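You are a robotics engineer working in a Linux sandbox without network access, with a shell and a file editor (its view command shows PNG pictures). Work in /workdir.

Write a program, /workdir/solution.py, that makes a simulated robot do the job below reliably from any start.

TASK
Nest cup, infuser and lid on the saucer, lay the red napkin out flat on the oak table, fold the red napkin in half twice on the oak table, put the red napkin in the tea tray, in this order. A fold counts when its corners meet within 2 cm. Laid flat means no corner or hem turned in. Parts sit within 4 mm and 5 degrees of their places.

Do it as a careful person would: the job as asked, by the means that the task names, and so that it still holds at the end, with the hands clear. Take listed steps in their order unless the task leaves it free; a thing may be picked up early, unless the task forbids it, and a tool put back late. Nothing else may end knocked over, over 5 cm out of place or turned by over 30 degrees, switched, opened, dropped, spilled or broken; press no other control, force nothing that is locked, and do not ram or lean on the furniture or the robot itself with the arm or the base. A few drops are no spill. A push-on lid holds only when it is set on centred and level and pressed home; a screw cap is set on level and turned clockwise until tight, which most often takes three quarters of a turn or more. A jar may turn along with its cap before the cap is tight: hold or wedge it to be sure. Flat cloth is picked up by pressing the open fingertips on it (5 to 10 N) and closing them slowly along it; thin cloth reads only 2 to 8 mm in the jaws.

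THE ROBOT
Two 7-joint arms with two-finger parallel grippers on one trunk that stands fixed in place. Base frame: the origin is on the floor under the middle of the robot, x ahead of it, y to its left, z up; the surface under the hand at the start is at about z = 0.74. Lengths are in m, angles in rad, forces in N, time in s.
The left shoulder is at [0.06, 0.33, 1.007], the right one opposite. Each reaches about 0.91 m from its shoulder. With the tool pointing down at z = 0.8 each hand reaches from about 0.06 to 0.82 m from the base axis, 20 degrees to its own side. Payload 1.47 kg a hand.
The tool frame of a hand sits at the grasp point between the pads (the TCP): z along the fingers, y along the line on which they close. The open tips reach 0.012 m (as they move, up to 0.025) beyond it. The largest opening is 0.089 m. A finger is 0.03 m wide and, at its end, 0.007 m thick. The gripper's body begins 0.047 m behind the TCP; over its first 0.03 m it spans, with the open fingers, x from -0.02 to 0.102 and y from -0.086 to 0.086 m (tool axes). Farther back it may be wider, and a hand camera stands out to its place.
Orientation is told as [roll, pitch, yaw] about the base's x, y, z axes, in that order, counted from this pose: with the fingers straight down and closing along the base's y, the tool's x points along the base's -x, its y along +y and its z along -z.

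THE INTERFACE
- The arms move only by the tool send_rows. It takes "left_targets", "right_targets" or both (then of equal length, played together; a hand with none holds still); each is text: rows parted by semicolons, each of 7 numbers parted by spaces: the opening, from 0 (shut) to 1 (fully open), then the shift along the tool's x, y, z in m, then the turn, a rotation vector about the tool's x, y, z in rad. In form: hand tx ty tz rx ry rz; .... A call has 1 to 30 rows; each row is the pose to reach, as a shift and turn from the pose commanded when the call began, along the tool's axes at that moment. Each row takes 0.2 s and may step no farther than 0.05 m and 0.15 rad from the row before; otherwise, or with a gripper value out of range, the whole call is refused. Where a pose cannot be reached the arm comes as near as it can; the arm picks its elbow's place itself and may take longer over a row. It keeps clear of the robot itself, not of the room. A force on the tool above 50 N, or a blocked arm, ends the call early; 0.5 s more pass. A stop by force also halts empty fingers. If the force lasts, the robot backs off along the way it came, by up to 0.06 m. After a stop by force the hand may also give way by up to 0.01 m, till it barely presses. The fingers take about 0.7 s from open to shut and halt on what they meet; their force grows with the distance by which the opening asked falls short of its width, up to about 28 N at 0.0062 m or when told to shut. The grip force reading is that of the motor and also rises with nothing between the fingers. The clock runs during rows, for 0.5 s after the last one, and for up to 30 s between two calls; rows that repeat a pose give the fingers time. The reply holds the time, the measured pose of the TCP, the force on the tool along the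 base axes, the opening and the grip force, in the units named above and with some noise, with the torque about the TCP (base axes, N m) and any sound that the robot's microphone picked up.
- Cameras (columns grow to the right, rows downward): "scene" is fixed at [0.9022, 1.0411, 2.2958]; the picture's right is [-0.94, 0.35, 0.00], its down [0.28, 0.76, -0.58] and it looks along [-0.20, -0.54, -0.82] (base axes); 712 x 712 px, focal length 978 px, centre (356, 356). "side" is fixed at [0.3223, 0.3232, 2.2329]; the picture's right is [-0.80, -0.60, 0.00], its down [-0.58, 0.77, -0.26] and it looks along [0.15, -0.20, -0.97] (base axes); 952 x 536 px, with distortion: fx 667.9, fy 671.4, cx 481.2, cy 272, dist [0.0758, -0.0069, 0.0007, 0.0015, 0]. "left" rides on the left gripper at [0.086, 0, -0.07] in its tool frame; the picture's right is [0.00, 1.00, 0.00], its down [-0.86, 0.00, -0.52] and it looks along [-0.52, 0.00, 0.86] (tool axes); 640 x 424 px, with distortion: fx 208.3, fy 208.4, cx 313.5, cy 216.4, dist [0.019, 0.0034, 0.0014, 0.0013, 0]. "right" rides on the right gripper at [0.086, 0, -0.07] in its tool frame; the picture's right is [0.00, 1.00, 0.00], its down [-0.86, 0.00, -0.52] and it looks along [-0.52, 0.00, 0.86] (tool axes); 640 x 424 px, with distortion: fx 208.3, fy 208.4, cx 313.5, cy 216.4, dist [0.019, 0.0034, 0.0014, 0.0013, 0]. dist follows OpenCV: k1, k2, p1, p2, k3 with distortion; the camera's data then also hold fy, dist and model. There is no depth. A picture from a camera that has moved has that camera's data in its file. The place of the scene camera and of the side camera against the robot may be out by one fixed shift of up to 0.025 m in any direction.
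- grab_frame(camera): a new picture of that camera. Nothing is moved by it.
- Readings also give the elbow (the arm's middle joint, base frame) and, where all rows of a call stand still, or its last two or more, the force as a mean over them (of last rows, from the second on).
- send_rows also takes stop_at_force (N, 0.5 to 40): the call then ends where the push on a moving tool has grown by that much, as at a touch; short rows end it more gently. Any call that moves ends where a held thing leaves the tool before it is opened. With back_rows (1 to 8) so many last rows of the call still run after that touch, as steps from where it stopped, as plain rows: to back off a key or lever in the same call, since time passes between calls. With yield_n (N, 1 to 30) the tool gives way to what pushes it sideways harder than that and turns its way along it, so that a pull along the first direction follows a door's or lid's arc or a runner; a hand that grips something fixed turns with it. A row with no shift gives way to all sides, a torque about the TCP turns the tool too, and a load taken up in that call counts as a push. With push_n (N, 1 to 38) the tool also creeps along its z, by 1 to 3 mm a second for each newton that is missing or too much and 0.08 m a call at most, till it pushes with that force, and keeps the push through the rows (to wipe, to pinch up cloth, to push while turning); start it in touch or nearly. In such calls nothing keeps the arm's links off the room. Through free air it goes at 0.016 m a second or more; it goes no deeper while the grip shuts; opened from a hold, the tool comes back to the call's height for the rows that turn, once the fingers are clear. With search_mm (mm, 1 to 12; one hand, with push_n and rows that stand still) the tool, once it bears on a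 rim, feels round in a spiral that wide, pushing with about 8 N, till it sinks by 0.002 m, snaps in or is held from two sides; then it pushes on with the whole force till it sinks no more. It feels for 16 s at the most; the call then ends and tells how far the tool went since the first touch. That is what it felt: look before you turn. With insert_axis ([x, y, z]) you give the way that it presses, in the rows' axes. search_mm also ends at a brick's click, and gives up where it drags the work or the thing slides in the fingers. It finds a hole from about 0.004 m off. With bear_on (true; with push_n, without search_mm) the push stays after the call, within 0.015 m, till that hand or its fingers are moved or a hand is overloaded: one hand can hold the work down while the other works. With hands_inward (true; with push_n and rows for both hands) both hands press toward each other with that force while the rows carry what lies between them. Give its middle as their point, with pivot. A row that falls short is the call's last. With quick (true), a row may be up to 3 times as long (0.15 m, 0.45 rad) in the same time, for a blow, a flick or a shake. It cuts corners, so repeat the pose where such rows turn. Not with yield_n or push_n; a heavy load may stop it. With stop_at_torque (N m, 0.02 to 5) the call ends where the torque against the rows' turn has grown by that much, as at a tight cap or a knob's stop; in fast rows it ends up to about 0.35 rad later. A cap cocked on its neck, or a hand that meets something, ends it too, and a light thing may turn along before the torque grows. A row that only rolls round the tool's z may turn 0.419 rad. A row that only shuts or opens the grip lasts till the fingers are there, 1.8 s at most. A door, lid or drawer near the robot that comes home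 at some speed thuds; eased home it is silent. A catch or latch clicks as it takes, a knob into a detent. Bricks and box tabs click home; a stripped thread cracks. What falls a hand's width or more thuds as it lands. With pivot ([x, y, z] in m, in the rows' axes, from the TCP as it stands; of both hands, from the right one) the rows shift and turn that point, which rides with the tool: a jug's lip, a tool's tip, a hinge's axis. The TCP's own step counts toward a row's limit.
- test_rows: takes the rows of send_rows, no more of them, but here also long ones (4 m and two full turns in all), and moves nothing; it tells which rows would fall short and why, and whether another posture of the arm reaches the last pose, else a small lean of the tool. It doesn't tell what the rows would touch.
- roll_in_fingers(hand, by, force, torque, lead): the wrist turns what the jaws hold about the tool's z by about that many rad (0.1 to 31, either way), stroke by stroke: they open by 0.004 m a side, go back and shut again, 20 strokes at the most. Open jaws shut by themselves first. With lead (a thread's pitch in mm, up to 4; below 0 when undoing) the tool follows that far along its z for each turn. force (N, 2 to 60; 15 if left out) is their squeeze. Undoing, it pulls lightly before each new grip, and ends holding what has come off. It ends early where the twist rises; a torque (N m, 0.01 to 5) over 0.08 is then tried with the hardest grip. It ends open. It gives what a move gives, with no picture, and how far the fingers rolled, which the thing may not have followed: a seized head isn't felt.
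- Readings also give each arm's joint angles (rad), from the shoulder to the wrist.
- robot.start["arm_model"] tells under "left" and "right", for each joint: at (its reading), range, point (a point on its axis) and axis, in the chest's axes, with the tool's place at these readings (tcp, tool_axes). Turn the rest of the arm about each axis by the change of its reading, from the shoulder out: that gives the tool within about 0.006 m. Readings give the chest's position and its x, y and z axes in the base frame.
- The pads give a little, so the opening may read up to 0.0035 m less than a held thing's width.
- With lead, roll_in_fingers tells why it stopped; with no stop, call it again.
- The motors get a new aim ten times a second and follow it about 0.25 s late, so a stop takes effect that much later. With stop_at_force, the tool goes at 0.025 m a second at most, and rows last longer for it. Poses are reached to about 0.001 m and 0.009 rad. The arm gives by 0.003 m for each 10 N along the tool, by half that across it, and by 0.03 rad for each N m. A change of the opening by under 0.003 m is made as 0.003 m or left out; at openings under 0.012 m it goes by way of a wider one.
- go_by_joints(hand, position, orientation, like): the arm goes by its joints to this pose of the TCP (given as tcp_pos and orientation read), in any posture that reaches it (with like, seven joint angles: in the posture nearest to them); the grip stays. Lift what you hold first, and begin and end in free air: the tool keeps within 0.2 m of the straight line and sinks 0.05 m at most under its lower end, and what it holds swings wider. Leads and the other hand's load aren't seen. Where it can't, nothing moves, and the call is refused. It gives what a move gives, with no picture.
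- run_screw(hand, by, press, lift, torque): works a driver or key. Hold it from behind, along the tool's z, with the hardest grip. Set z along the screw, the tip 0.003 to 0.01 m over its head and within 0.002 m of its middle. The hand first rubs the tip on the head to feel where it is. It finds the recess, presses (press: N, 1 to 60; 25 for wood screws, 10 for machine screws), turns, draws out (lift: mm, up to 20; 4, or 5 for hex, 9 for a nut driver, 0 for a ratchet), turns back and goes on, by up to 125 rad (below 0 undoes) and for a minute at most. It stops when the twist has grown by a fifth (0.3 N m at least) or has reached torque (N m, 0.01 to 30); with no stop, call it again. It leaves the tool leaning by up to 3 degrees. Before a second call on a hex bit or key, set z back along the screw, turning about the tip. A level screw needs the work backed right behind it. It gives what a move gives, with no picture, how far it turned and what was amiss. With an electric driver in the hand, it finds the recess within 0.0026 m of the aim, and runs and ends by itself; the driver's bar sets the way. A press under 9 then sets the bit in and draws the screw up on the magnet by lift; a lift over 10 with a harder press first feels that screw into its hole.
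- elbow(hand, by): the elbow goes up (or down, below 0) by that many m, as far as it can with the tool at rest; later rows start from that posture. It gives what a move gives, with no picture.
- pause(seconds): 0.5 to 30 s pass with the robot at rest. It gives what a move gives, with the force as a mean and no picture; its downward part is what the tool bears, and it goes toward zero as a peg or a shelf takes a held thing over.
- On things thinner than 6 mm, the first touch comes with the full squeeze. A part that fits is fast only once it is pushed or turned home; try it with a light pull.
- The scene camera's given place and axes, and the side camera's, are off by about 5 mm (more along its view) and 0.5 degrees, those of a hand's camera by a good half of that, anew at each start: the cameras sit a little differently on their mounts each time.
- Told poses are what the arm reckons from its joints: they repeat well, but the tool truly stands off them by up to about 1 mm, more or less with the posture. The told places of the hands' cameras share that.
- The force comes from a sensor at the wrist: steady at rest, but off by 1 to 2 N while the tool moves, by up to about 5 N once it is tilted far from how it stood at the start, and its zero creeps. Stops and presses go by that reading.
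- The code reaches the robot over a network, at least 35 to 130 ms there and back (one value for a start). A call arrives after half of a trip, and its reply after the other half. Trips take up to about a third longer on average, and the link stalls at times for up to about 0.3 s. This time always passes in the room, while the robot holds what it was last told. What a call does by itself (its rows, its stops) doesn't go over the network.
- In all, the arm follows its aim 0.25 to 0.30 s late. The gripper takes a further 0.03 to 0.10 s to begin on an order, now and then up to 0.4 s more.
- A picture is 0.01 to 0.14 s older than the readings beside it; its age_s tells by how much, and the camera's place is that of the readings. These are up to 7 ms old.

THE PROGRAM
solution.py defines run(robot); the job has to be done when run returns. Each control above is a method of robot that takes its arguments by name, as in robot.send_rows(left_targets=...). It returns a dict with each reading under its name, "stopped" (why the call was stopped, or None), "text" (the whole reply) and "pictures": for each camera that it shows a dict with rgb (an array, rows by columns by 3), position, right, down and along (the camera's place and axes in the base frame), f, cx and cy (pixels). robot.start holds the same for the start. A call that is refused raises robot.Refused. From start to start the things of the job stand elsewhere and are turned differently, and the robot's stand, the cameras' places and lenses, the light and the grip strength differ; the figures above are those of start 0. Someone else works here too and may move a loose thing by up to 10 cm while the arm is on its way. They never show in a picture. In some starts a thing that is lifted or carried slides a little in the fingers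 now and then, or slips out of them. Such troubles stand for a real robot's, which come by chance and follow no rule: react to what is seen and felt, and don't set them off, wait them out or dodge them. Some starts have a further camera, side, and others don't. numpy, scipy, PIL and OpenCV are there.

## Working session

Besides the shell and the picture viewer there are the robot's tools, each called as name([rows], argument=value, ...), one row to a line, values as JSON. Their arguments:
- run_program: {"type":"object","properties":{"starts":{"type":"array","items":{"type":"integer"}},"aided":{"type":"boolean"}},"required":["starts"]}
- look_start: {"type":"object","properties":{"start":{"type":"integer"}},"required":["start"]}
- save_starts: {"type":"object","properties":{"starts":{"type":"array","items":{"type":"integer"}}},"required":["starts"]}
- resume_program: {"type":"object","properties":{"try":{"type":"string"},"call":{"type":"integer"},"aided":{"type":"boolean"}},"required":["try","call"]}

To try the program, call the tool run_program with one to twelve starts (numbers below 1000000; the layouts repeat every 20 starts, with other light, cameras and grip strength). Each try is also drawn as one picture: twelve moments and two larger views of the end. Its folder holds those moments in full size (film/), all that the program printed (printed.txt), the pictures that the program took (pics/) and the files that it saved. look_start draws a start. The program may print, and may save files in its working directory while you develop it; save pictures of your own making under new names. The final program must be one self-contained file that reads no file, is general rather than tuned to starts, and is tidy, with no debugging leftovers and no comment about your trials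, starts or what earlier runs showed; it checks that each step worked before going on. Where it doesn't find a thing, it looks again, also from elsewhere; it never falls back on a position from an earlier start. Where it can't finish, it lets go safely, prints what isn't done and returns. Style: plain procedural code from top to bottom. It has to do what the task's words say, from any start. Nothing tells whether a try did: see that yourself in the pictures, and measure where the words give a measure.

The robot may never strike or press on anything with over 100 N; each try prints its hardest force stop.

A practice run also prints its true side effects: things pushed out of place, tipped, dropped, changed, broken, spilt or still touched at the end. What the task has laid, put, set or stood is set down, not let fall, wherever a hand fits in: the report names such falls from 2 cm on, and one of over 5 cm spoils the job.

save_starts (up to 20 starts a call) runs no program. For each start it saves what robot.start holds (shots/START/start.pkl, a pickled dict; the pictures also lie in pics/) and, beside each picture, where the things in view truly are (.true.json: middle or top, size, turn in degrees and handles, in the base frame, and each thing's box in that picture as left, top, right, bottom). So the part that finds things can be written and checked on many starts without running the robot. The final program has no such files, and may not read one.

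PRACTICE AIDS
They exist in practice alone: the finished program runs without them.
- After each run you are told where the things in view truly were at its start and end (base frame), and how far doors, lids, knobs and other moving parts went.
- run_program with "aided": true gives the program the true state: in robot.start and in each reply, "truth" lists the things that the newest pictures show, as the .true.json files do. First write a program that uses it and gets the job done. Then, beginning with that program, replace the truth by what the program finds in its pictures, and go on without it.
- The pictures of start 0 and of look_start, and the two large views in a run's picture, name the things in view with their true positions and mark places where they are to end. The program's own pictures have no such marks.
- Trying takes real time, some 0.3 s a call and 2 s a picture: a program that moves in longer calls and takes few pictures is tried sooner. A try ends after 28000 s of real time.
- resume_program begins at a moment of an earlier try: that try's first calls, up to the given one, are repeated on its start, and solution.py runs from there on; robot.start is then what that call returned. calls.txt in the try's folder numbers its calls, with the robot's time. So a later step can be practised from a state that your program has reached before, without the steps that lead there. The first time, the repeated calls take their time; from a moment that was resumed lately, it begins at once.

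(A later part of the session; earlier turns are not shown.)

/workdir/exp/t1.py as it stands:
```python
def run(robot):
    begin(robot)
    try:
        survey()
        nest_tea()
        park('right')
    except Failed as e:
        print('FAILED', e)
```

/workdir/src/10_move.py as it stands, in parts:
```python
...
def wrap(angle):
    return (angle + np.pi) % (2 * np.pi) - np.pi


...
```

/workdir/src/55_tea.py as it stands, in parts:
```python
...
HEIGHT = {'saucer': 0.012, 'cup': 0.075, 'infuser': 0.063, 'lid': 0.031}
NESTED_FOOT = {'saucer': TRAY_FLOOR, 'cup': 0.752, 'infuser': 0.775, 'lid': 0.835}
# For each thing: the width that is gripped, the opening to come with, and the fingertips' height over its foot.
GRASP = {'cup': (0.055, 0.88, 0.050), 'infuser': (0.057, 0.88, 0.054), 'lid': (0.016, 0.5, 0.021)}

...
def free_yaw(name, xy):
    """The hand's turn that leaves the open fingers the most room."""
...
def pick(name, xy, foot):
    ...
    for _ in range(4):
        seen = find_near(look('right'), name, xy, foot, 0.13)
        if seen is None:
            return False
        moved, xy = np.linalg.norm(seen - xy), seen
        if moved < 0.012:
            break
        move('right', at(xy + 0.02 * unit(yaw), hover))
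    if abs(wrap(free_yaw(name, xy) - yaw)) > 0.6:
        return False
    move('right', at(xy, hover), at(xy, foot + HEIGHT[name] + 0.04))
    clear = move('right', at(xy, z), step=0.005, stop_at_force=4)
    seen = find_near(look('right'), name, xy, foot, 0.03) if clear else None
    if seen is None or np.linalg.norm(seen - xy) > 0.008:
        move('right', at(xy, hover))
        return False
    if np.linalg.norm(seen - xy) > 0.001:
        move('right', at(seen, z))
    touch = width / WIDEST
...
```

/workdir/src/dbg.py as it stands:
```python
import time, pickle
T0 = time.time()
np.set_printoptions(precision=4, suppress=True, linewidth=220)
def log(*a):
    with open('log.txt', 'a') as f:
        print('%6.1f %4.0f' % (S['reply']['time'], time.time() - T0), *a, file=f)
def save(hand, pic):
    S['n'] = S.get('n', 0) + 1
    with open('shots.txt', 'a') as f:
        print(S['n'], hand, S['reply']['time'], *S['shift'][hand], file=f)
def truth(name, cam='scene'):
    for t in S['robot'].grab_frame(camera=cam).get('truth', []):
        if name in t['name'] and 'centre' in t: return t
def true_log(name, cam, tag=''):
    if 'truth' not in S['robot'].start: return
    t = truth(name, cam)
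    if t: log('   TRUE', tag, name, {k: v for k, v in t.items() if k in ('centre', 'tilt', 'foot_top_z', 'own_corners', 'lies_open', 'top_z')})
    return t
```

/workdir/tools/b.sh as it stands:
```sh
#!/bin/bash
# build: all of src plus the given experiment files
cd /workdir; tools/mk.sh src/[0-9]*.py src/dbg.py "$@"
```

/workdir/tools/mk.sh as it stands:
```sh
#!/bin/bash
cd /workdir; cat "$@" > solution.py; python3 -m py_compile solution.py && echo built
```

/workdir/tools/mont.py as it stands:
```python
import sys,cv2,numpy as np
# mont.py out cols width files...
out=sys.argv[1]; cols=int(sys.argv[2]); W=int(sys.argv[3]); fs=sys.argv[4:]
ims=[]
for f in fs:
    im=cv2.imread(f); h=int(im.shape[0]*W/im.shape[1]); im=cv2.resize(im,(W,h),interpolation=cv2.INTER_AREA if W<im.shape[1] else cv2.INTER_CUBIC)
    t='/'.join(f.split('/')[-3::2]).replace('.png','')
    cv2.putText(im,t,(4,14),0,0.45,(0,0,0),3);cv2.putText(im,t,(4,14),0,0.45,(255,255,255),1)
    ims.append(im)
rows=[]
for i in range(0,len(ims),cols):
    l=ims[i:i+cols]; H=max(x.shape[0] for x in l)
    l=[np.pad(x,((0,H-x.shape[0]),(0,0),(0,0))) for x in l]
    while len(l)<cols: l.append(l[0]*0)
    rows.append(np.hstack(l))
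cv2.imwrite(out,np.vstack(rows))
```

```bash
cd /workdir && cat runs/038_start0/log.txt; cat runs/038_start1/log.txt; grep -E "held|down|TRUE|shift" runs/038_start4/log.txt; python3 tools/mont.py view/m.png 4 400 $(ls runs/038_start1/pics/*_right.png | sed -n 4,15p)
```

```text
  10.3    7 shift right [-0.0009  0.002   0.004 ]
  19.8   15 shift left [-0.0056 -0.0006  0.0073]
  23.1   17 tray [ 0.54  -0.305] 72.0 0.8095446 edge 0.54
  23.9   19 find saucer [ 0.4914 -0.4509] 0.84
  25.6   21 find cup [ 0.5859 -0.3354] 0.89
  30.0   24    near cup [ 0.5848 -0.3374] 0.94
  34.5   27    near cup [ 0.5857 -0.3379] 0.85
  36.6   29 gripped cup 0.0575
  41.8   35    near saucer [ 0.49   -0.4521] 0.78
  41.8   35    near cup [ 0.4597 -0.4367] 0.81
  41.8   36    held cup [0.261  1.1755] dz 0 0.82
  46.1   40    stop: stopped in row 6 (right hand): the force on the tool changed by as muc {'right': array([ 0.4901, -0.4522,  0.8212])}
  46.1   40 down cup high -0.0027 [0.0, -0.2, -0.5] 0.0575
  50.8   45    near cup [ 0.4913 -0.4517] 0.85
  50.8   45    near saucer [ 0.4902 -0.4522] 0.56
  50.8   45    TRUE  cup {'centre': [0.49, -0.452, 0.787], 'tilt': 0, 'foot_top_z': [0.75, 0.825]}
  50.8   46    TRUE  saucer {'centre': [0.49, -0.453, 0.752], 'tilt': 0, 'foot_top_z': [0.746, 0.758]}
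  54.1   49 find cup [ 0.4912 -0.4498] 0.74
  55.8   51 find infuser [ 0.4804 -0.304 ] 0.88
  59.6   55    near infuser [ 0.4791 -0.304 ] 0.87
  62.8   57    near infuser [ 0.4795 -0.3039] 0.86
  65.3   59 gripped infuser 0.0575
  70.0   65    near cup [ 0.4907 -0.4511] 0.86
  70.0   65    near infuser [ 0.4561 -0.4485] 0.76
  70.0   66    held infuser [-0.1682  1.2304] dz 0 0.76
  76.7   72    stop: stopped in row 17 (right hand): the force on the tool changed by as mu {'right': array([ 0.4918, -0.4514,  0.8485])}
  76.7   72 down infuser high -0.0021 [0.0, -0.2, 1.0] 0.0575
  81.2   76    near infuser [ 0.4928 -0.4506] 0.80
  81.2   76    near saucer [ 0.4897 -0.4522] 0.53
  81.2   77    TRUE  infuser {'centre': [0.492, -0.452, 0.804], 'tilt': 0, 'foot_top_z': [0.773, 0.836]}
  81.2   78    TRUE  saucer {'centre': [0.49, -0.453, 0.752], 'tilt': 0, 'foot_top_z': [0.746, 0.758]}
  85.3   81 find infuser [ 0.4942 -0.4479] 0.82
  87.7   84 find lid [ 0.5635 -0.2246] 0.75
  91.6   88    near lid [ 0.5631 -0.2249] 0.85
  94.8   90    near lid [ 0.5631 -0.2249] 0.00
  98.7   95 find infuser [ 0.4937 -0.4481] 0.81
 100.3   97 find lid [ 0.5036 -0.1749] 0.71
 104.5  100    near lid [ 0.5029 -0.1756] 0.86
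 107.6  103    near lid [ 0.5039 -0.1756] 0.77
 109.7  105 gripped lid 0.0179
 115.6  112    near infuser [ 0.4923 -0.4503] 0.80
 115.6  112    near lid [ 0.4614 -0.4465] 0.43
 115.6  113    held lid [-0.3827  1.8663] dz -3 0.48
 120.6  118    stop: stopped in row 6 (right hand): the force on the tool changed by as muc {'right': array([ 0.4927, -0.4518,  0.8754])}
 120.6  118 down lid high -0.0090 [-0.3, -0.2, 1.0] 0.0179
 125.3  122    near lid [ 0.4964 -0.4506] 0.61
 125.3  122    near saucer [ 0.4899 -0.4522] 0.52
 125.3  123    TRUE  lid {'centre': [0.493, -0.452, 0.844], 'tilt': 0, 'foot_top_z': [0.829, 0.86]}
 125.3  124    TRUE  saucer {'centre': [0.49, -0.453, 0.752], 'tilt': 0, 'foot_top_z': [0.746, 0.758]}
   6.8    5 shift right [ 0.0015  0.0035 -0.0007]
  14.5   12 shift left [-0.0026  0.0029  0.0034]
  17.8   14 tray [ 0.545 -0.375] 24.000000000000004 0.6803608 edge 0.442
  18.6   16 find saucer [ 0.6894 -0.3067] 0.83
  20.2   18 find cup [ 0.5433 -0.313 ] 0.89
  23.5   20    near cup [ 0.5438 -0.3147] 0.95
  26.6   23 find saucer [ 0.6893 -0.3064] 0.84
  28.1   25 find cup [ 0.5432 -0.313 ] 0.90
  32.3   28    near cup [ 0.5441 -0.3146] 0.95
  36.1   32 find saucer [ 0.6894 -0.3066] 0.85
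  37.7   34 find cup [ 0.5433 -0.3131] 0.90
  41.6   37    near cup [ 0.5441 -0.3147] 0.95
  45.2   40    near cup [ 0.5459 -0.3156] 0.80
  48.5   43 gripped cup 0.0581
  52.1   47    stop: stopped in row 8 (right hand): the held thing left the tool; the comma {'right': array([ 0.6555, -0.3005,  0.9133])}
  54.9   51 find saucer [ 0.6873 -0.3119] 0.85
  56.4   53 find cup [ 0.545 -0.375] 0.00
  58.9   56 find cup [ 0.545 -0.375] 0.00
  61.9   59 find cup [ 0.545 -0.375] 0.00
  64.5   62 find cup [ 0.545 -0.375] 0.00
  10.2    7 shift right [-0.0012 -0.0017  0.0022]
  17.6   14 shift left [-0.0035  0.0038  0.0096]
  37.0   33    held cup [-0.3434 -1.5312] dz -1 0.79
  41.2   38 down cup high -0.0032 [0.2, -0.1, 0.0] 0.0576
  45.2   42    TRUE  cup {'centre': [0.686, -0.147, 0.787], 'tilt': 0, 'foot_top_z': [0.75, 0.825]}
  45.2   43    TRUE  saucer {'centre': [0.686, -0.146, 0.752], 'tilt': 0, 'foot_top_z': [0.746, 0.758]}
  63.0   62    held infuser [-0.5221 -0.1287] dz -2 0.91
  69.6   69 down infuser high -0.0035 [-0.4, 0.0, 0.7] 0.0576
  73.6   74    TRUE  infuser {'centre': [0.688, -0.147, 0.804], 'tilt': 0, 'foot_top_z': [0.773, 0.836]}
  73.6   74    TRUE  saucer {'centre': [0.686, -0.146, 0.752], 'tilt': 0, 'foot_top_z': [0.746, 0.758]}
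  92.6   95    held lid [-1.6404 -0.0143] dz -1 0.49
  97.2  100 down lid high -0.0074 [0.1, -0.1, 0.7] 0.018
 101.6  105    TRUE  lid {'centre': [0.688, -0.147, 0.844], 'tilt': 0, 'foot_top_z': [0.829, 0.86]}
 101.6  105    TRUE  saucer {'centre': [0.686, -0.146, 0.752], 'tilt': 0, 'foot_top_z': [0.746, 0.758]}
```

View /workdir/view/m.png

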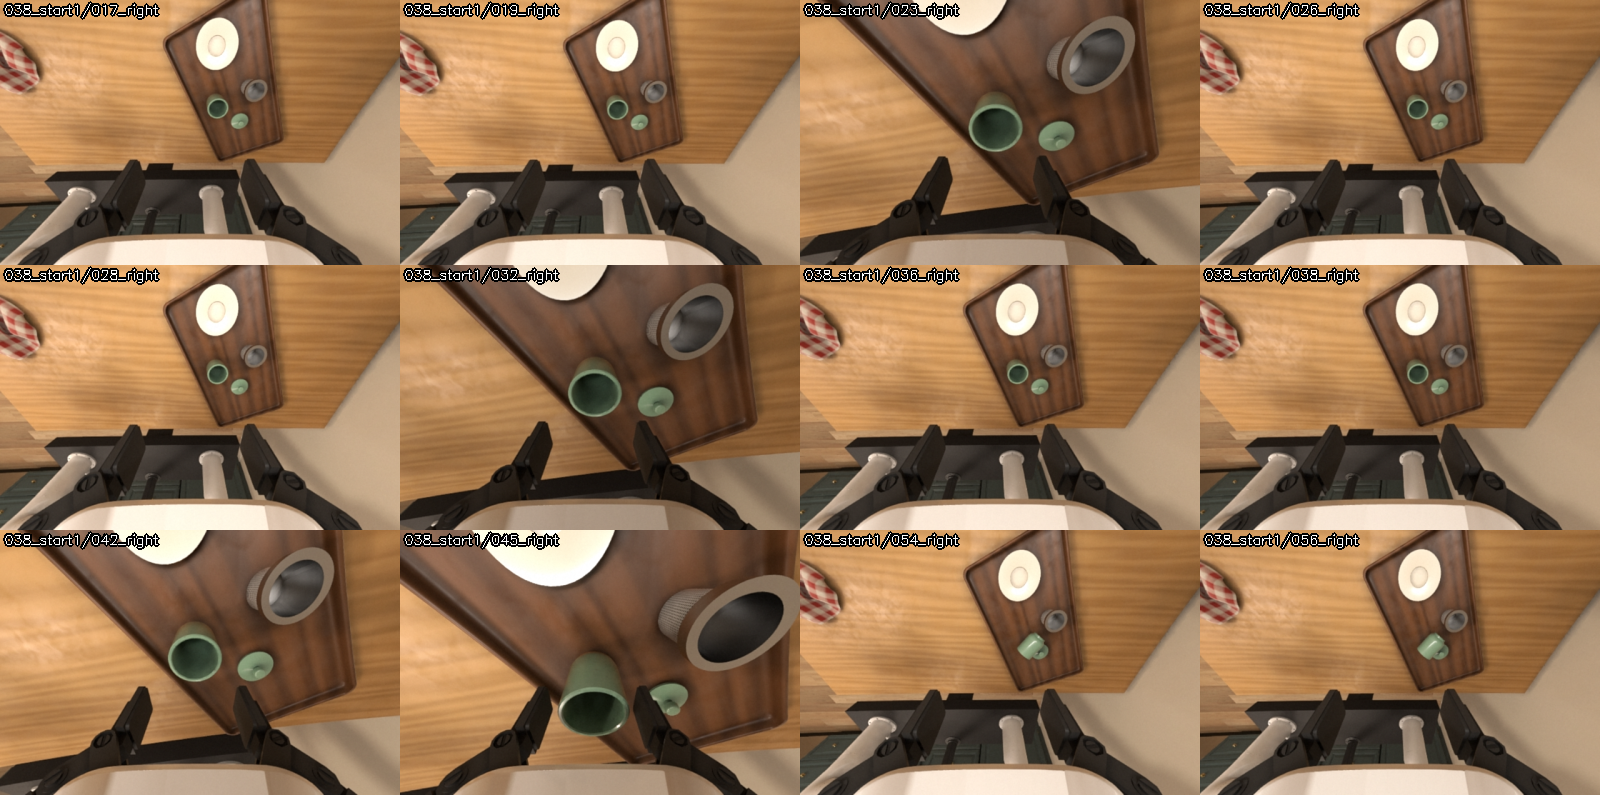

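```bash
cd /workdir && python3 - <<'EOF'
s=open('src/55_tea.py').read()
s=s.replace("'cup': 0.752, 'infuser': 0.775, 'lid': 0.835","'cup': 0.7497, 'infuser': 0.7726, 'lid': 0.8287")
s=s.replace("'cup': (0.055, 0.88, 0.050), 'infuser': (0.057, 0.88, 0.054), 'lid': (0.016, 0.5, 0.021)","'cup': (0.057, 0.9, 0.050), 'infuser': (0.057, 0.9, 0.054), 'lid': (0.017, 0.5, 0.021)")
s=s.replace('''    if abs(wrap(free_yaw(name, xy) - yaw)) > 0.6:
        return False
''','')
open('src/55_tea.py','w').write(s)
EOF
tools/b.sh exp/t1.py
```

```text
built
```

run_program(starts=[2,3,5,6,7,8,9,10,11,12,13,14], aided=true)

```text
start 2: the program ran to its end; ended at 110 s after 83 calls; force stops 0; side effects: tea lid is still touched; picture: runs/039_start2/film.png
truly, at the start (base frame, m): green cup middle [0.485, -0.415, 0.783], turned -157.0 degrees; steel infuser middle [0.441, -0.314, 0.777], turned -157.0 degrees; green lid middle [0.555, -0.325, 0.761], turned -157.0 degrees; red napkin middle [0.663, 0.242, 0.758], its own corners [[0.692, 0.284, 0.741], [0.76, 0.246, 0.742], [0.719, 0.116, 0.741], [0.548, 0.272, 0.745]], 32% lying open; oak table top [0.624, -0.235, 0.74], turned 90.0 degrees; tea tray top [0.481, -0.357, 0.746], turned 23.0 degrees; tea tray middle [0.481, -0.357, 0.751], turned 23.0 degrees; saucer middle [0.336, -0.42, 0.752], turned -157.0 degrees
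truly, at the end (base frame, m): green cup middle [0.337, -0.419, 0.787], turned -165.0 degrees; steel infuser middle [0.338, -0.42, 0.804], turned -157.0 degrees; green lid middle [0.509, -0.31, 0.932], turned -157.0 degrees; red napkin middle [0.663, 0.242, 0.758], its own corners [[0.692, 0.284, 0.741], [0.76, 0.246, 0.742], [0.719, 0.116, 0.741], [0.548, 0.272, 0.745]], 32% lying open; oak table top [0.624, -0.235, 0.74], turned 90.0 degrees; tea tray top [0.481, -0.357, 0.746], turned 23.0 degrees; tea tray middle [0.481, -0.357, 0.751], turned 23.0 degrees; saucer middle [0.336, -0.42, 0.752], turned -157.0 degrees
FAILED the infuser is not found

start 3: the program ran to its end; ended at 110 s after 87 calls; force stops 0; side effects: none; picture: runs/039_start3/film.png
truly, at the start (base frame, m): green cup middle [0.513, -0.147, 0.783], turned -96.0 degrees; steel infuser middle [0.403, -0.136, 0.777], turned -96.0 degrees; green lid middle [0.468, -0.042, 0.761], turned -96.0 degrees; red napkin middle [0.632, 0.459, 0.754], its own corners [[0.668, 0.498, 0.74], [0.729, 0.443, 0.741], [0.614, 0.32, 0.741], [0.503, 0.517, 0.741]], 37% lying open; oak table top [0.674, -0.035, 0.74], turned 90.0 degrees; tea tray top [0.46, -0.122, 0.746], turned 84.0 degrees; tea tray middle [0.46, -0.122, 0.751], turned 84.0 degrees; saucer middle [0.444, -0.279, 0.752], turned -96.0 degrees
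truly, at the end (base frame, m): green cup middle [0.444, -0.279, 0.787], turned -96.0 degrees; steel infuser middle [0.444, -0.278, 0.804], turned -96.0 degrees; green lid middle [0.443, -0.277, 0.844], turned -96.0 degrees; red napkin middle [0.632, 0.459, 0.754], its own corners [[0.668, 0.498, 0.74], [0.729, 0.443, 0.741], [0.614, 0.32, 0.741], [0.503, 0.517, 0.741]], 37% lying open; oak table top [0.674, -0.035, 0.74], turned 90.0 degrees; tea tray top [0.46, -0.122, 0.746], turned 84.0 degrees; saucer middle [0.444, -0.279, 0.752], turned -96.0 degrees; tea tray middle [0.46, -0.122, 0.751], turned 84.0 degrees

start 5: the program ran to its end; ended at 108 s after 88 calls; force stops 0; side effects: none; picture: runs/039_start5/film.png
truly, at the start (base frame, m): green cup middle [0.491, -0.447, 0.783], turned -112.0 degrees; steel infuser middle [0.388, -0.406, 0.777], turned -112.0 degrees; green lid middle [0.476, -0.334, 0.761], turned -112.0 degrees; red napkin middle [0.604, 0.284, 0.757], its own corners [[0.628, 0.335, 0.741], [0.709, 0.296, 0.741], [0.653, 0.18, 0.741], [0.504, 0.36, 0.741]], 31% lying open; oak table top [0.624, -0.185, 0.74], turned 90.0 degrees; tea tray top [0.447, -0.408, 0.746], turned 68.0 degrees; tea tray middle [0.447, -0.408, 0.751], turned 68.0 degrees; saucer middle [0.389, -0.555, 0.752], turned -112.0 degrees
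truly, at the end (base frame, m): green cup middle [0.389, -0.556, 0.787], turned -112.0 degrees; steel infuser middle [0.389, -0.556, 0.804], turned -112.0 degrees; green lid middle [0.389, -0.556, 0.844], turned -112.0 degrees; red napkin middle [0.604, 0.284, 0.757], its own corners [[0.628, 0.335, 0.741], [0.709, 0.296, 0.741], [0.653, 0.18, 0.741], [0.504, 0.36, 0.741]], 31% lying open; oak table top [0.624, -0.185, 0.74], turned 90.0 degrees; tea tray top [0.447, -0.408, 0.746], turned 68.0 degrees; tea tray middle [0.447, -0.408, 0.751], turned 68.0 degrees; saucer middle [0.389, -0.555, 0.752], turned -112.0 degrees

start 6: the program ran to its end; ended at 127 s after 89 calls; force stops 0; side effects: none; picture: runs/039_start6/film.png
truly, at the start (base frame, m): green cup middle [0.469, -0.238, 0.783], turned -180.0 degrees; steel infuser middle [0.469, -0.128, 0.777], turned -180.0 degrees; green lid middle [0.569, -0.182, 0.761], turned -180.0 degrees; red napkin middle [0.615, 0.418, 0.755], its own corners [[0.656, 0.47, 0.741], [0.716, 0.398, 0.743], [0.647, 0.308, 0.741], [0.493, 0.501, 0.741]], 33% lying open; oak table top [0.624, -0.035, 0.74], turned 90.0 degrees; tea tray top [0.489, -0.183, 0.746], turned 0.0 degrees
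truly, at the end (base frame, m): green cup middle [0.331, -0.183, 0.787], turned -179.0 degrees; steel infuser middle [0.331, -0.182, 0.804], turned -180.0 degrees; green lid middle [0.33, -0.182, 0.844], turned -173.0 degrees; red napkin middle [0.615, 0.418, 0.755], its own corners [[0.656, 0.47, 0.741], [0.716, 0.398, 0.743], [0.647, 0.308, 0.741], [0.493, 0.501, 0.741]], 33% lying open; oak table top [0.624, -0.035, 0.74], turned 90.0 degrees; tea tray top [0.489, -0.183, 0.746], turned 0.0 degrees; tea tray middle [0.489, -0.183, 0.751], turned 0.0 degrees; saucer middle [0.331, -0.184, 0.752], turned -179.0 degrees

start 7: the program ran to its end; ended at 107 s after 88 calls; force stops 0; side effects: none; picture: runs/039_start7/film.png
truly, at the start (base frame, m): green cup middle [0.436, -0.163, 0.783], turned 116.0 degrees; steel infuser middle [0.535, -0.115, 0.777], turned 116.0 degrees; green lid middle [0.529, -0.229, 0.761], turned 116.0 degrees; red napkin middle [0.588, 0.434, 0.76], its own corners [[0.614, 0.461, 0.741], [0.67, 0.45, 0.776], [0.641, 0.376, 0.747], [0.487, 0.445, 0.741]], 24% lying open; oak table top [0.624, -0.085, 0.74], turned 90.0 degrees; tea tray top [0.494, -0.157, 0.746], turned -64.0 degrees; saucer middle [0.425, -0.014, 0.752], turned 116.0 degrees
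truly, at the end (base frame, m): green cup middle [0.425, -0.014, 0.787], turned 116.0 degrees; steel infuser middle [0.426, -0.014, 0.804], turned 116.0 degrees; green lid middle [0.426, -0.014, 0.844], turned 119.0 degrees; red napkin middle [0.588, 0.434, 0.76], its own corners [[0.614, 0.461, 0.741], [0.67, 0.45, 0.776], [0.641, 0.376, 0.747], [0.487, 0.445, 0.741]], 24% lying open; oak table top [0.624, -0.085, 0.74], turned 90.0 degrees; tea tray top [0.494, -0.157, 0.746], turned -64.0 degrees; tea tray middle [0.494, -0.157, 0.751], turned -64.0 degrees

start 8: the program ran to its end; ended at 115 s after 94 calls; force stops 0; side effects: none; picture: runs/039_start8/film.png
truly, at the start (base frame, m): green cup middle [0.488, -0.128, 0.783], turned -96.0 degrees; steel infuser middle [0.378, -0.118, 0.777], turned -96.0 degrees; green lid middle [0.443, -0.023, 0.761], turned -96.0 degrees; red napkin middle [0.667, 0.375, 0.757], its own corners [[0.696, 0.405, 0.741], [0.755, 0.36, 0.741], [0.702, 0.241, 0.741], [0.548, 0.425, 0.741]], 31% lying open; oak table top [0.674, -0.085, 0.74], turned 90.0 degrees; tea tray top [0.435, -0.103, 0.746], turned 84.0 degrees; tea tray middle [0.435, -0.103, 0.751], turned 84.0 degrees; saucer middle [0.42, -0.26, 0.752], turned -96.0 degrees
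truly, at the end (base frame, m): green cup middle [0.419, -0.261, 0.787], turned -96.0 degrees; steel infuser middle [0.418, -0.26, 0.804], turned -95.0 degrees; green lid middle [0.417, -0.26, 0.844], turned -96.0 degrees; red napkin middle [0.667, 0.375, 0.757], its own corners [[0.696, 0.405, 0.741], [0.755, 0.36, 0.741], [0.702, 0.241, 0.741], [0.548, 0.425, 0.741]], 31% lying open; oak table top [0.674, -0.085, 0.74], turned 90.0 degrees; tea tray top [0.435, -0.103, 0.746], turned 85.0 degrees; saucer middle [0.42, -0.26, 0.752], turned -95.0 degrees; tea tray middle [0.435, -0.103, 0.751], turned 85.0 degrees

start 9: the program ran to its end; ended at 110 s after 86 calls; force stops 0; side effects: none; picture: runs/039_start9/film.png
truly, at the start (base frame, m): green cup middle [0.391, -0.37, 0.783], turned 107.0 degrees; steel infuser middle [0.496, -0.338, 0.777], turned 107.0 degrees; green lid middle [0.473, -0.449, 0.761], turned 107.0 degrees; red napkin middle [0.591, 0.357, 0.758], its own corners [[0.626, 0.384, 0.741], [0.653, 0.373, 0.761], [0.639, 0.243, 0.741], [0.491, 0.353, 0.741]], 29% lying open; oak table top [0.624, -0.135, 0.74], turned 90.0 degrees; tea tray top [0.449, -0.373, 0.746], turned -73.0 degrees; saucer middle [0.403, -0.222, 0.752], turned 107.0 degrees; tea tray middle [0.449, -0.373, 0.751], turned -73.0 degrees
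truly, at the end (base frame, m): green cup middle [0.403, -0.222, 0.787], turned 107.0 degrees; steel infuser middle [0.406, -0.221, 0.804], turned 107.0 degrees; green lid middle [0.406, -0.221, 0.844], turned 107.0 degrees; red napkin middle [0.591, 0.357, 0.758], its own corners [[0.626, 0.384, 0.741], [0.653, 0.373, 0.761], [0.639, 0.243, 0.741], [0.491, 0.353, 0.741]], 29% lying open; oak table top [0.624, -0.135, 0.74], turned 90.0 degrees; tea tray top [0.449, -0.373, 0.746], turned -73.0 degrees; tea tray middle [0.449, -0.373, 0.751], turned -73.0 degrees; saucer middle [0.403, -0.222, 0.752], turned 107.0 degrees

start 10: the program ran to its end; ended at 111 s after 91 calls; force stops 0; side effects: tea lid is still touched; picture: runs/039_start10/film.png
truly, at the start (base frame, m): green cup middle [0.55, -0.225, 0.783], turned 9.0 degrees; steel infuser middle [0.567, -0.333, 0.777], turned 9.0 degrees; green lid middle [0.46, -0.295, 0.761], turned 9.0 degrees; red napkin middle [0.658, 0.286, 0.76], its own corners [[0.709, 0.285, 0.741], [0.733, 0.219, 0.741], [0.632, 0.209, 0.741], [0.619, 0.426, 0.741]], 28% lying open; oak table top [0.674, -0.185, 0.74], turned 90.0 degrees; tea tray top [0.539, -0.282, 0.746], turned -171.0 degrees; tea tray middle [0.539, -0.282, 0.751], turned -171.0 degrees; saucer middle [0.695, -0.257, 0.752], turned 9.0 degrees
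truly, at the end (base frame, m): green cup middle [0.694, -0.256, 0.787], turned 10.0 degrees; steel infuser middle [0.695, -0.255, 0.804], turned 9.0 degrees; green lid middle [0.429, -0.285, 0.931], turned 9.0 degrees; red napkin middle [0.658, 0.286, 0.76], its own corners [[0.709, 0.285, 0.741], [0.733, 0.219, 0.741], [0.632, 0.209, 0.741], [0.619, 0.426, 0.741]], 28% lying open; oak table top [0.674, -0.185, 0.74], turned 90.0 degrees; tea tray top [0.539, -0.282, 0.746], turned -171.0 degrees; tea tray middle [0.539, -0.282, 0.751], turned -171.0 degrees; saucer middle [0.695, -0.257, 0.752], turned 9.0 degrees
FAILED the infuser is not found

start 11: the program ran to its end; ended at 123 s after 97 calls; force stops 0; side effects: none; picture: runs/039_start11/film.png
truly, at the start (base frame, m): green cup middle [0.474, -0.355, 0.783], turned 179.0 degrees; steel infuser middle [0.476, -0.245, 0.777], turned 179.0 degrees; green lid middle [0.575, -0.303, 0.761], turned 179.0 degrees; red napkin middle [0.557, 0.316, 0.759], its own corners [[0.583, 0.366, 0.741], [0.653, 0.298, 0.741], [0.577, 0.169, 0.741], [0.444, 0.367, 0.743]], 31% lying open; oak table top [0.624, -0.185, 0.74], turned 90.0 degrees; tea tray top [0.495, -0.301, 0.746], turned -1.0 degrees; tea tray middle [0.495, -0.301, 0.751], turned -1.0 degrees; saucer middle [0.337, -0.297, 0.752], turned 179.0 degrees
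truly, at the end (base frame, m): green cup middle [0.337, -0.298, 0.787], turned -179.0 degrees; steel infuser middle [0.339, -0.298, 0.804], turned 174.0 degrees; green lid middle [0.339, -0.298, 0.844], turned 179.0 degrees; red napkin middle [0.557, 0.316, 0.759], its own corners [[0.583, 0.366, 0.741], [0.653, 0.298, 0.741], [0.577, 0.169, 0.741], [0.444, 0.367, 0.743]], 31% lying open; oak table top [0.624, -0.185, 0.74], turned 90.0 degrees; tea tray top [0.495, -0.301, 0.746], turned -1.0 degrees; tea tray middle [0.495, -0.301, 0.751], turned -1.0 degrees; saucer middle [0.337, -0.297, 0.752], turned 179.0 degrees

start 12: the program ran to its end; ended at 114 s after 88 calls; force stops 0; side effects: none; picture: runs/039_start12/film.png
truly, at the start (base frame, m): green cup middle [0.35, -0.386, 0.783], turned 89.0 degrees; steel infuser middle [0.46, -0.388, 0.777], turned 89.0 degrees; green lid middle [0.404, -0.487, 0.761], turned 89.0 degrees; red napkin middle [0.642, 0.332, 0.756], its own corners [[0.679, 0.36, 0.741], [0.74, 0.309, 0.752], [0.646, 0.254, 0.741], [0.547, 0.427, 0.741]], 32% lying open; oak table top [0.674, -0.185, 0.74], turned 90.0 degrees; tea tray top [0.405, -0.407, 0.746], turned -91.0 degrees; tea tray middle [0.405, -0.407, 0.751], turned -91.0 degrees; saucer middle [0.407, -0.249, 0.752], turned 89.0 degrees
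truly, at the end (base frame, m): green cup middle [0.407, -0.249, 0.787], turned 89.0 degrees; steel infuser middle [0.408, -0.248, 0.804], turned 89.0 degrees; green lid middle [0.408, -0.247, 0.844], turned 89.0 degrees; red napkin middle [0.642, 0.332, 0.756], its own corners [[0.679, 0.36, 0.741], [0.74, 0.309, 0.752], [0.646, 0.254, 0.741], [0.547, 0.427, 0.741]], 32% lying open; oak table top [0.674, -0.185, 0.74], turned 90.0 degrees; tea tray top [0.405, -0.407, 0.746], turned -91.0 degrees; tea tray middle [0.405, -0.407, 0.751], turned -91.0 degrees; saucer middle [0.408, -0.249, 0.752], turned 89.0 degrees

start 13: the program ran to its end; ended at 120 s after 98 calls; force stops 0; side effects: none; picture: runs/039_start13/film.png
truly, at the start (base frame, m): green cup middle [0.577, -0.237, 0.783], turned -34.0 degrees; steel infuser middle [0.516, -0.329, 0.777], turned -34.0 degrees; green lid middle [0.464, -0.227, 0.761], turned -34.0 degrees; red napkin middle [0.681, 0.341, 0.757], its own corners [[0.711, 0.393, 0.741], [0.742, 0.377, 0.761], [0.688, 0.226, 0.741], [0.569, 0.389, 0.741]], 32% lying open; oak table top [0.674, -0.135, 0.74], turned 90.0 degrees; tea tray top [0.53, -0.272, 0.746], turned 146.0 degrees; tea tray middle [0.53, -0.272, 0.751], turned 146.0 degrees; saucer middle [0.661, -0.36, 0.752], turned -34.0 degrees
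truly, at the end (base frame, m): green cup middle [0.661, -0.36, 0.787], turned -34.0 degrees; steel infuser middle [0.661, -0.36, 0.804], turned -33.0 degrees; green lid middle [0.661, -0.36, 0.844], turned -34.0 degrees; red napkin middle [0.681, 0.341, 0.757], its own corners [[0.711, 0.393, 0.741], [0.742, 0.377, 0.761], [0.688, 0.226, 0.741], [0.569, 0.389, 0.741]], 32% lying open; oak table top [0.674, -0.135, 0.74], turned 90.0 degrees; tea tray top [0.53, -0.272, 0.746], turned 146.0 degrees; tea tray middle [0.53, -0.272, 0.751], turned 146.0 degrees; saucer middle [0.661, -0.36, 0.752], turned -34.0 degrees

start 14: the program ran to its end; ended at 107 s after 86 calls; force stops 0; side effects: none; picture: runs/039_start14/film.png
truly, at the start (base frame, m): green cup middle [0.608, -0.2, 0.783], turned -19.0 degrees; steel infuser middle [0.572, -0.303, 0.777], turned -19.0 degrees; green lid middle [0.496, -0.218, 0.761], turned -19.0 degrees; red napkin middle [0.66, 0.383, 0.753], its own corners [[0.685, 0.428, 0.741], [0.759, 0.4, 0.741], [0.678, 0.283, 0.741], [0.547, 0.42, 0.741]], 34% lying open; oak table top [0.674, -0.085, 0.74], turned 90.0 degrees; tea tray top [0.571, -0.245, 0.746], turned 161.0 degrees; tea tray middle [0.571, -0.245, 0.751], turned 161.0 degrees; saucer middle [0.72, -0.297, 0.752], turned -19.0 degrees
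truly, at the end (base frame, m): green cup middle [0.72, -0.298, 0.787], turned -20.0 degrees; steel infuser middle [0.721, -0.298, 0.804], turned -20.0 degrees; green lid middle [0.721, -0.298, 0.844], turned -19.0 degrees; red napkin middle [0.66, 0.383, 0.753], its own corners [[0.685, 0.428, 0.741], [0.759, 0.4, 0.741], [0.678, 0.283, 0.741], [0.547, 0.42, 0.741]], 34% lying open; oak table top [0.674, -0.085, 0.74], turned 90.0 degrees; tea tray top [0.571, -0.245, 0.746], turned 161.0 degrees; tea tray middle [0.571, -0.245, 0.751], turned 161.0 degrees; saucer middle [0.72, -0.297, 0.752], turned -19.0 degrees
```

```bash
cd /workdir && grep -E "left the tool" runs/039_*/log.txt | cut -c1-170; grep -E "held .* dz -([3-9]|1[0-9])" runs/039_*/log.txt | cut -c1-120; tail -12 runs/039_start2/log.txt| cut -c1-170; tail -8 runs/039_start10/log.txt| cut -c1-170; grep -E "shift" runs/039_*/log.txt | awk '{print $1,$5,$6,$7,$8,$9}' | tr '\n' ';' | sed 's#runs/039_##g;s#/log.txt##g'
```

```text
runs/039_start10/log.txt:  49.8   56    held cup [-1.3385  0.1194] dz -3 0.73
runs/039_start11/log.txt:  39.0   42    held cup [0.3481 0.2579] dz -5 0.73
runs/039_start12/log.txt:  68.5   79    held infuser [-2.0554 -0.9566] dz -3 0.81
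runs/039_start2/log.txt:  76.8   83    held infuser [-0.2038  0.2542] dz -5 0.71
runs/039_start6/log.txt:  38.9   44    held cup [-3.0607 -2.3916] dz -3 0.77
runs/039_start6/log.txt: 113.1  124    held lid [-2.2159  0.8362] dz -3 0.49
  83.4   89 down infuser high 0.0001 [-0.2, 0.4, 1.1] 0.0567
  88.3   93    near infuser [ 0.3373 -0.4187] 0.68
  88.3   93    near saucer [ 0.3358 -0.4188] 0.54
  88.3   94    TRUE  infuser {'centre': [0.338, -0.42, 0.804], 'tilt': 0, 'foot_top_z': [0.773, 0.836]}
  88.3   95    TRUE  saucer {'centre': [0.336, -0.42, 0.752], 'tilt': 0, 'foot_top_z': [0.746, 0.758]}
  92.8   99 find infuser [ 0.5766 -0.3095] 0.67
  95.3  102 find lid [ 0.5547 -0.3223] 0.81
  99.2  105    near lid [ 0.5539 -0.3238] 0.84
 102.3  108    near lid [ 0.5537 -0.3245] 0.66
 104.8  110 gripped lid 0.018
 108.6  115    near infuser [ 0.4788 -0.3117] 0.28
 110.1  117    near infuser [ 0.6256 -0.2946] 0.15
  92.5  101    TRUE  saucer {'centre': [0.695, -0.257, 0.752], 'tilt': 0, 'foot_top_z': [0.746, 0.758]}
  95.5  104 find infuser [ 0.4991 -0.2851] 0.68
  97.0  106 find lid [ 0.4591 -0.2906] 0.83
 100.5  109    near lid [ 0.4581 -0.2931] 0.88
 103.6  112    near lid [ 0.4597 -0.2943] 0.74
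 106.3  113 gripped lid 0.0176
 109.9  118    near infuser [ 0.4064 -0.2456] 0.23
 111.2  119    near infuser [ 0.5456 -0.2195] 0.20
start10: right [ 0.0003 0.0033 -0.003;start10: left [-0.0034 0.0008 -0.0011] ;start11: right [-0.0018 -0.0012 0.0014] ;start11: left [-0.0035 0.0005 0.0051] ;start12: right [-0.0003 0.0005 0.0013] ;start12: left [-0.0029 0.001 0.0017] ;start13: right [-0.0012 0.0024 -0.0009] ;start13: left [-0.003 0. 0.0008] ;start14: right [ 0.0025 -0.0005 0.0018];start14: left [-0.0044 0.0029 0.0091] ;start2: right [ 0.002 0.0042 -0.0029];start2: left [-0.0017 0.0011 0.0006] ;start3: right [-0.0023 -0.0011 -0.0005] ;start3: left [-0.002 0.0003 0.0023] ;start5: right [ 0.0019 -0.001 -0.0031];start5: left [ 0.0012 0.0019 -0.0008];start6: right [-0.0065 0.0004 0.003 ];start6: left [-0.0018 0.0022 0.0016] ;start7: right [ 0.0003 -0.0003 0.0045];start7: left [ 0.0008 0.0016 -0.0037];start8: right [-0.0011 0.002 0.0002] ;start8: left [-0.0028 -0.0019 0.0038] ;start9: right [-0.0041 0.0001 0.0048] ;start9: left [-0.0015 0.0005 0.0004] ;
```

```bash
cd /workdir && for n in 9 8 11; do grep -E "near|held|down|TRUE" runs/039_start$n/log.txt | cut -c12-110 | sed -n 1,21p; echo; done
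```

```text
    near cup [ 0.3906 -0.3694] 0.93
    near cup [ 0.3915 -0.3688] 0.79
    near saucer [ 0.4029 -0.2215] 0.78
    near cup [ 0.3735 -0.2201] 0.77
    held cup [-0.398   0.0764] dz -2 0.85
 down cup high -0.0011 [0.0, -0.5, 0.2] 0.0577
    near cup [ 0.4031 -0.221 ] 0.88
    near saucer [ 0.4033 -0.221 ] 0.54
    TRUE  cup {'centre': [0.403, -0.222, 0.787], 'tilt': 0, 'foot_top_z': [0.75, 0.825]}
    TRUE  saucer {'centre': [0.403, -0.222, 0.752], 'tilt': 0, 'foot_top_z': [0.746, 0.758]}
    near infuser [ 0.4952 -0.3371] 0.77
    near infuser [ 0.495  -0.3372] 0.89
    near cup [ 0.4025 -0.2211] 0.88
    near infuser [ 0.3729 -0.2323] 0.70
    held infuser [-1.5473  0.0265] dz -2 0.80
 down infuser high -0.0015 [0.0, -0.3, 0.8] 0.0577
    near infuser [ 0.4048 -0.2207] 0.82
    near saucer [ 0.4023 -0.2214] 0.55
    TRUE  infuser {'centre': [0.406, -0.221, 0.804], 'tilt': 0, 'foot_top_z': [0.773, 0.836]}
    TRUE  saucer {'centre': [0.403, -0.222, 0.752], 'tilt': 0, 'foot_top_z': [0.746, 0.758]}
    near lid [ 0.4731 -0.4483] 0.86

    near cup [ 0.4885 -0.1288] 0.95
    near cup [ 0.4904 -0.1286] 0.83
    near saucer [ 0.4198 -0.2606] 0.79
    near cup [ 0.3864 -0.2546] 0.80
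    held cup [-0.7123  0.9183] dz 0 0.81
 down cup high -0.0004 [0.1, 0.8, 0.3] 0.0577
    near cup [ 0.4186 -0.2607] 0.88
    near saucer [ 0.4192 -0.2605] 0.57
    TRUE  cup {'centre': [0.419, -0.261, 0.787], 'tilt': 0, 'foot_top_z': [0.75, 0.825]}
    TRUE  saucer {'centre': [0.42, -0.26, 0.752], 'tilt': 0, 'foot_top_z': [0.746, 0.758]}
    near infuser [ 0.3781 -0.1181] 0.88
    near infuser [ 0.3796 -0.1176] 0.82
    near cup [ 0.4185 -0.2609] 0.87
    near infuser [ 0.3834 -0.2606] 0.79
    held infuser [-1.4509  0.0469] dz -2 0.83
 down infuser high -0.0015 [-0.1, 0.7, 0.5] 0.0577
    near infuser [ 0.4193 -0.2605] 0.86
    near saucer [ 0.4189 -0.2609] 0.52
    TRUE  infuser {'centre': [0.419, -0.26, 0.804], 'tilt': 0, 'foot_top_z': [0.773, 0.836]}
    TRUE  saucer {'centre': [0.42, -0.26, 0.752], 'tilt': 0, 'foot_top_z': [0.746, 0.758]}
    near lid [ 0.4437 -0.0242] 0.87

    near cup [ 0.4736 -0.3558] 0.93
    near cup [ 0.4743 -0.3555] 0.81
    near saucer [ 0.3367 -0.2981] 0.77
    near cup [ 0.3186 -0.3168] 0.56
    held cup [0.3481 0.2579] dz -5 0.73
 down cup high 0.0004 [0.3, 0.0, -0.1] 0.0567
    near cup [ 0.3367 -0.2992] 0.86
    near saucer [ 0.3368 -0.2981] 0.61
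    TRUE  cup {'centre': [0.337, -0.298, 0.787], 'tilt': 0, 'foot_top_z': [0.75, 0.825]}
    TRUE  saucer {'centre': [0.337, -0.297, 0.752], 'tilt': 0, 'foot_top_z': [0.746, 0.758]}
    near infuser [ 0.4756 -0.2461] 0.83
    near infuser [ 0.4647 -0.2598] 0.15
    near infuser [ 0.4261 -0.3201] 0.78
    near infuser [ 0.4266 -0.3202] 0.78
    near cup [ 0.3366 -0.2985] 0.86
    near infuser [ 0.3049 -0.2969] 0.72
    held infuser [-0.7331 -0.289 ] dz -1 0.74
 down infuser high -0.0013 [0.4, -0.2, 0.5] 0.0577
    near infuser [ 0.3374 -0.2985] 0.84
    near saucer [ 0.336  -0.2973] 0.55
    TRUE  infuser {'centre': [0.339, -0.298, 0.804], 'tilt': 0, 'foot_top_z': [0.773, 0.836]}
```

```bash
cd /workdir && for nm in cup infuser lid; do echo $nm; for d in runs/039_start*; do grep -E "held $nm|down $nm" $d/log.txt | sed -E 's/.*held [a-z]+ \[ *([-0-9.]+) +([-0-9.]+) *\] dz ([-0-9]+).*/(\1 \3/; s/.*high ([-0-9.]+).*/\1)/' | tr '\n' ' '; done; echo; done
```

```text
cup
(-1.3385 -3 -0.0022) (0.3481 -5 0.0004) (-0.963 -1 -0.0009) (-1.8524 -2 -0.0015) (-0.0786 0 0.0000) (0.5912 1 0.0002) (-1.9363 -2 -0.0013) (-0.9656 -1 -0.0012) (-3.0607 -3 -0.0028) (-2.8542 -2 -0.0015) (-0.7123 0 -0.0004) (-0.398 -2 -0.0011) 
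infuser
(-1.4369 -1 -0.0008) (-0.7331 -1 -0.0013) (-2.0554 -3 -0.0015) (-0.8273 -1 -0.0014) (-1.3048 -1 -0.0008) (-0.2038 -5 0.0001) (-1.0618 -2 -0.0007) (-0.9682 -1 -0.0006) (-1.6838 -2 -0.0015) (-0.7817 -1 -0.0007) (-1.4509 -2 -0.0015) (-1.5473 -2 -0.0015) 
lid
(-0.1997 -2 -0.0015) (-2.0753 -2 -0.0015) 0.0005) (-1.3956 -1 -0.0005) 0.0004) (-1.6054 -2 -0.0013) (-2.2159 -3 -0.0013) (-1.3955 -2 -0.0015) -0.0001) (-0.1593 -1 -0.0008) 
```

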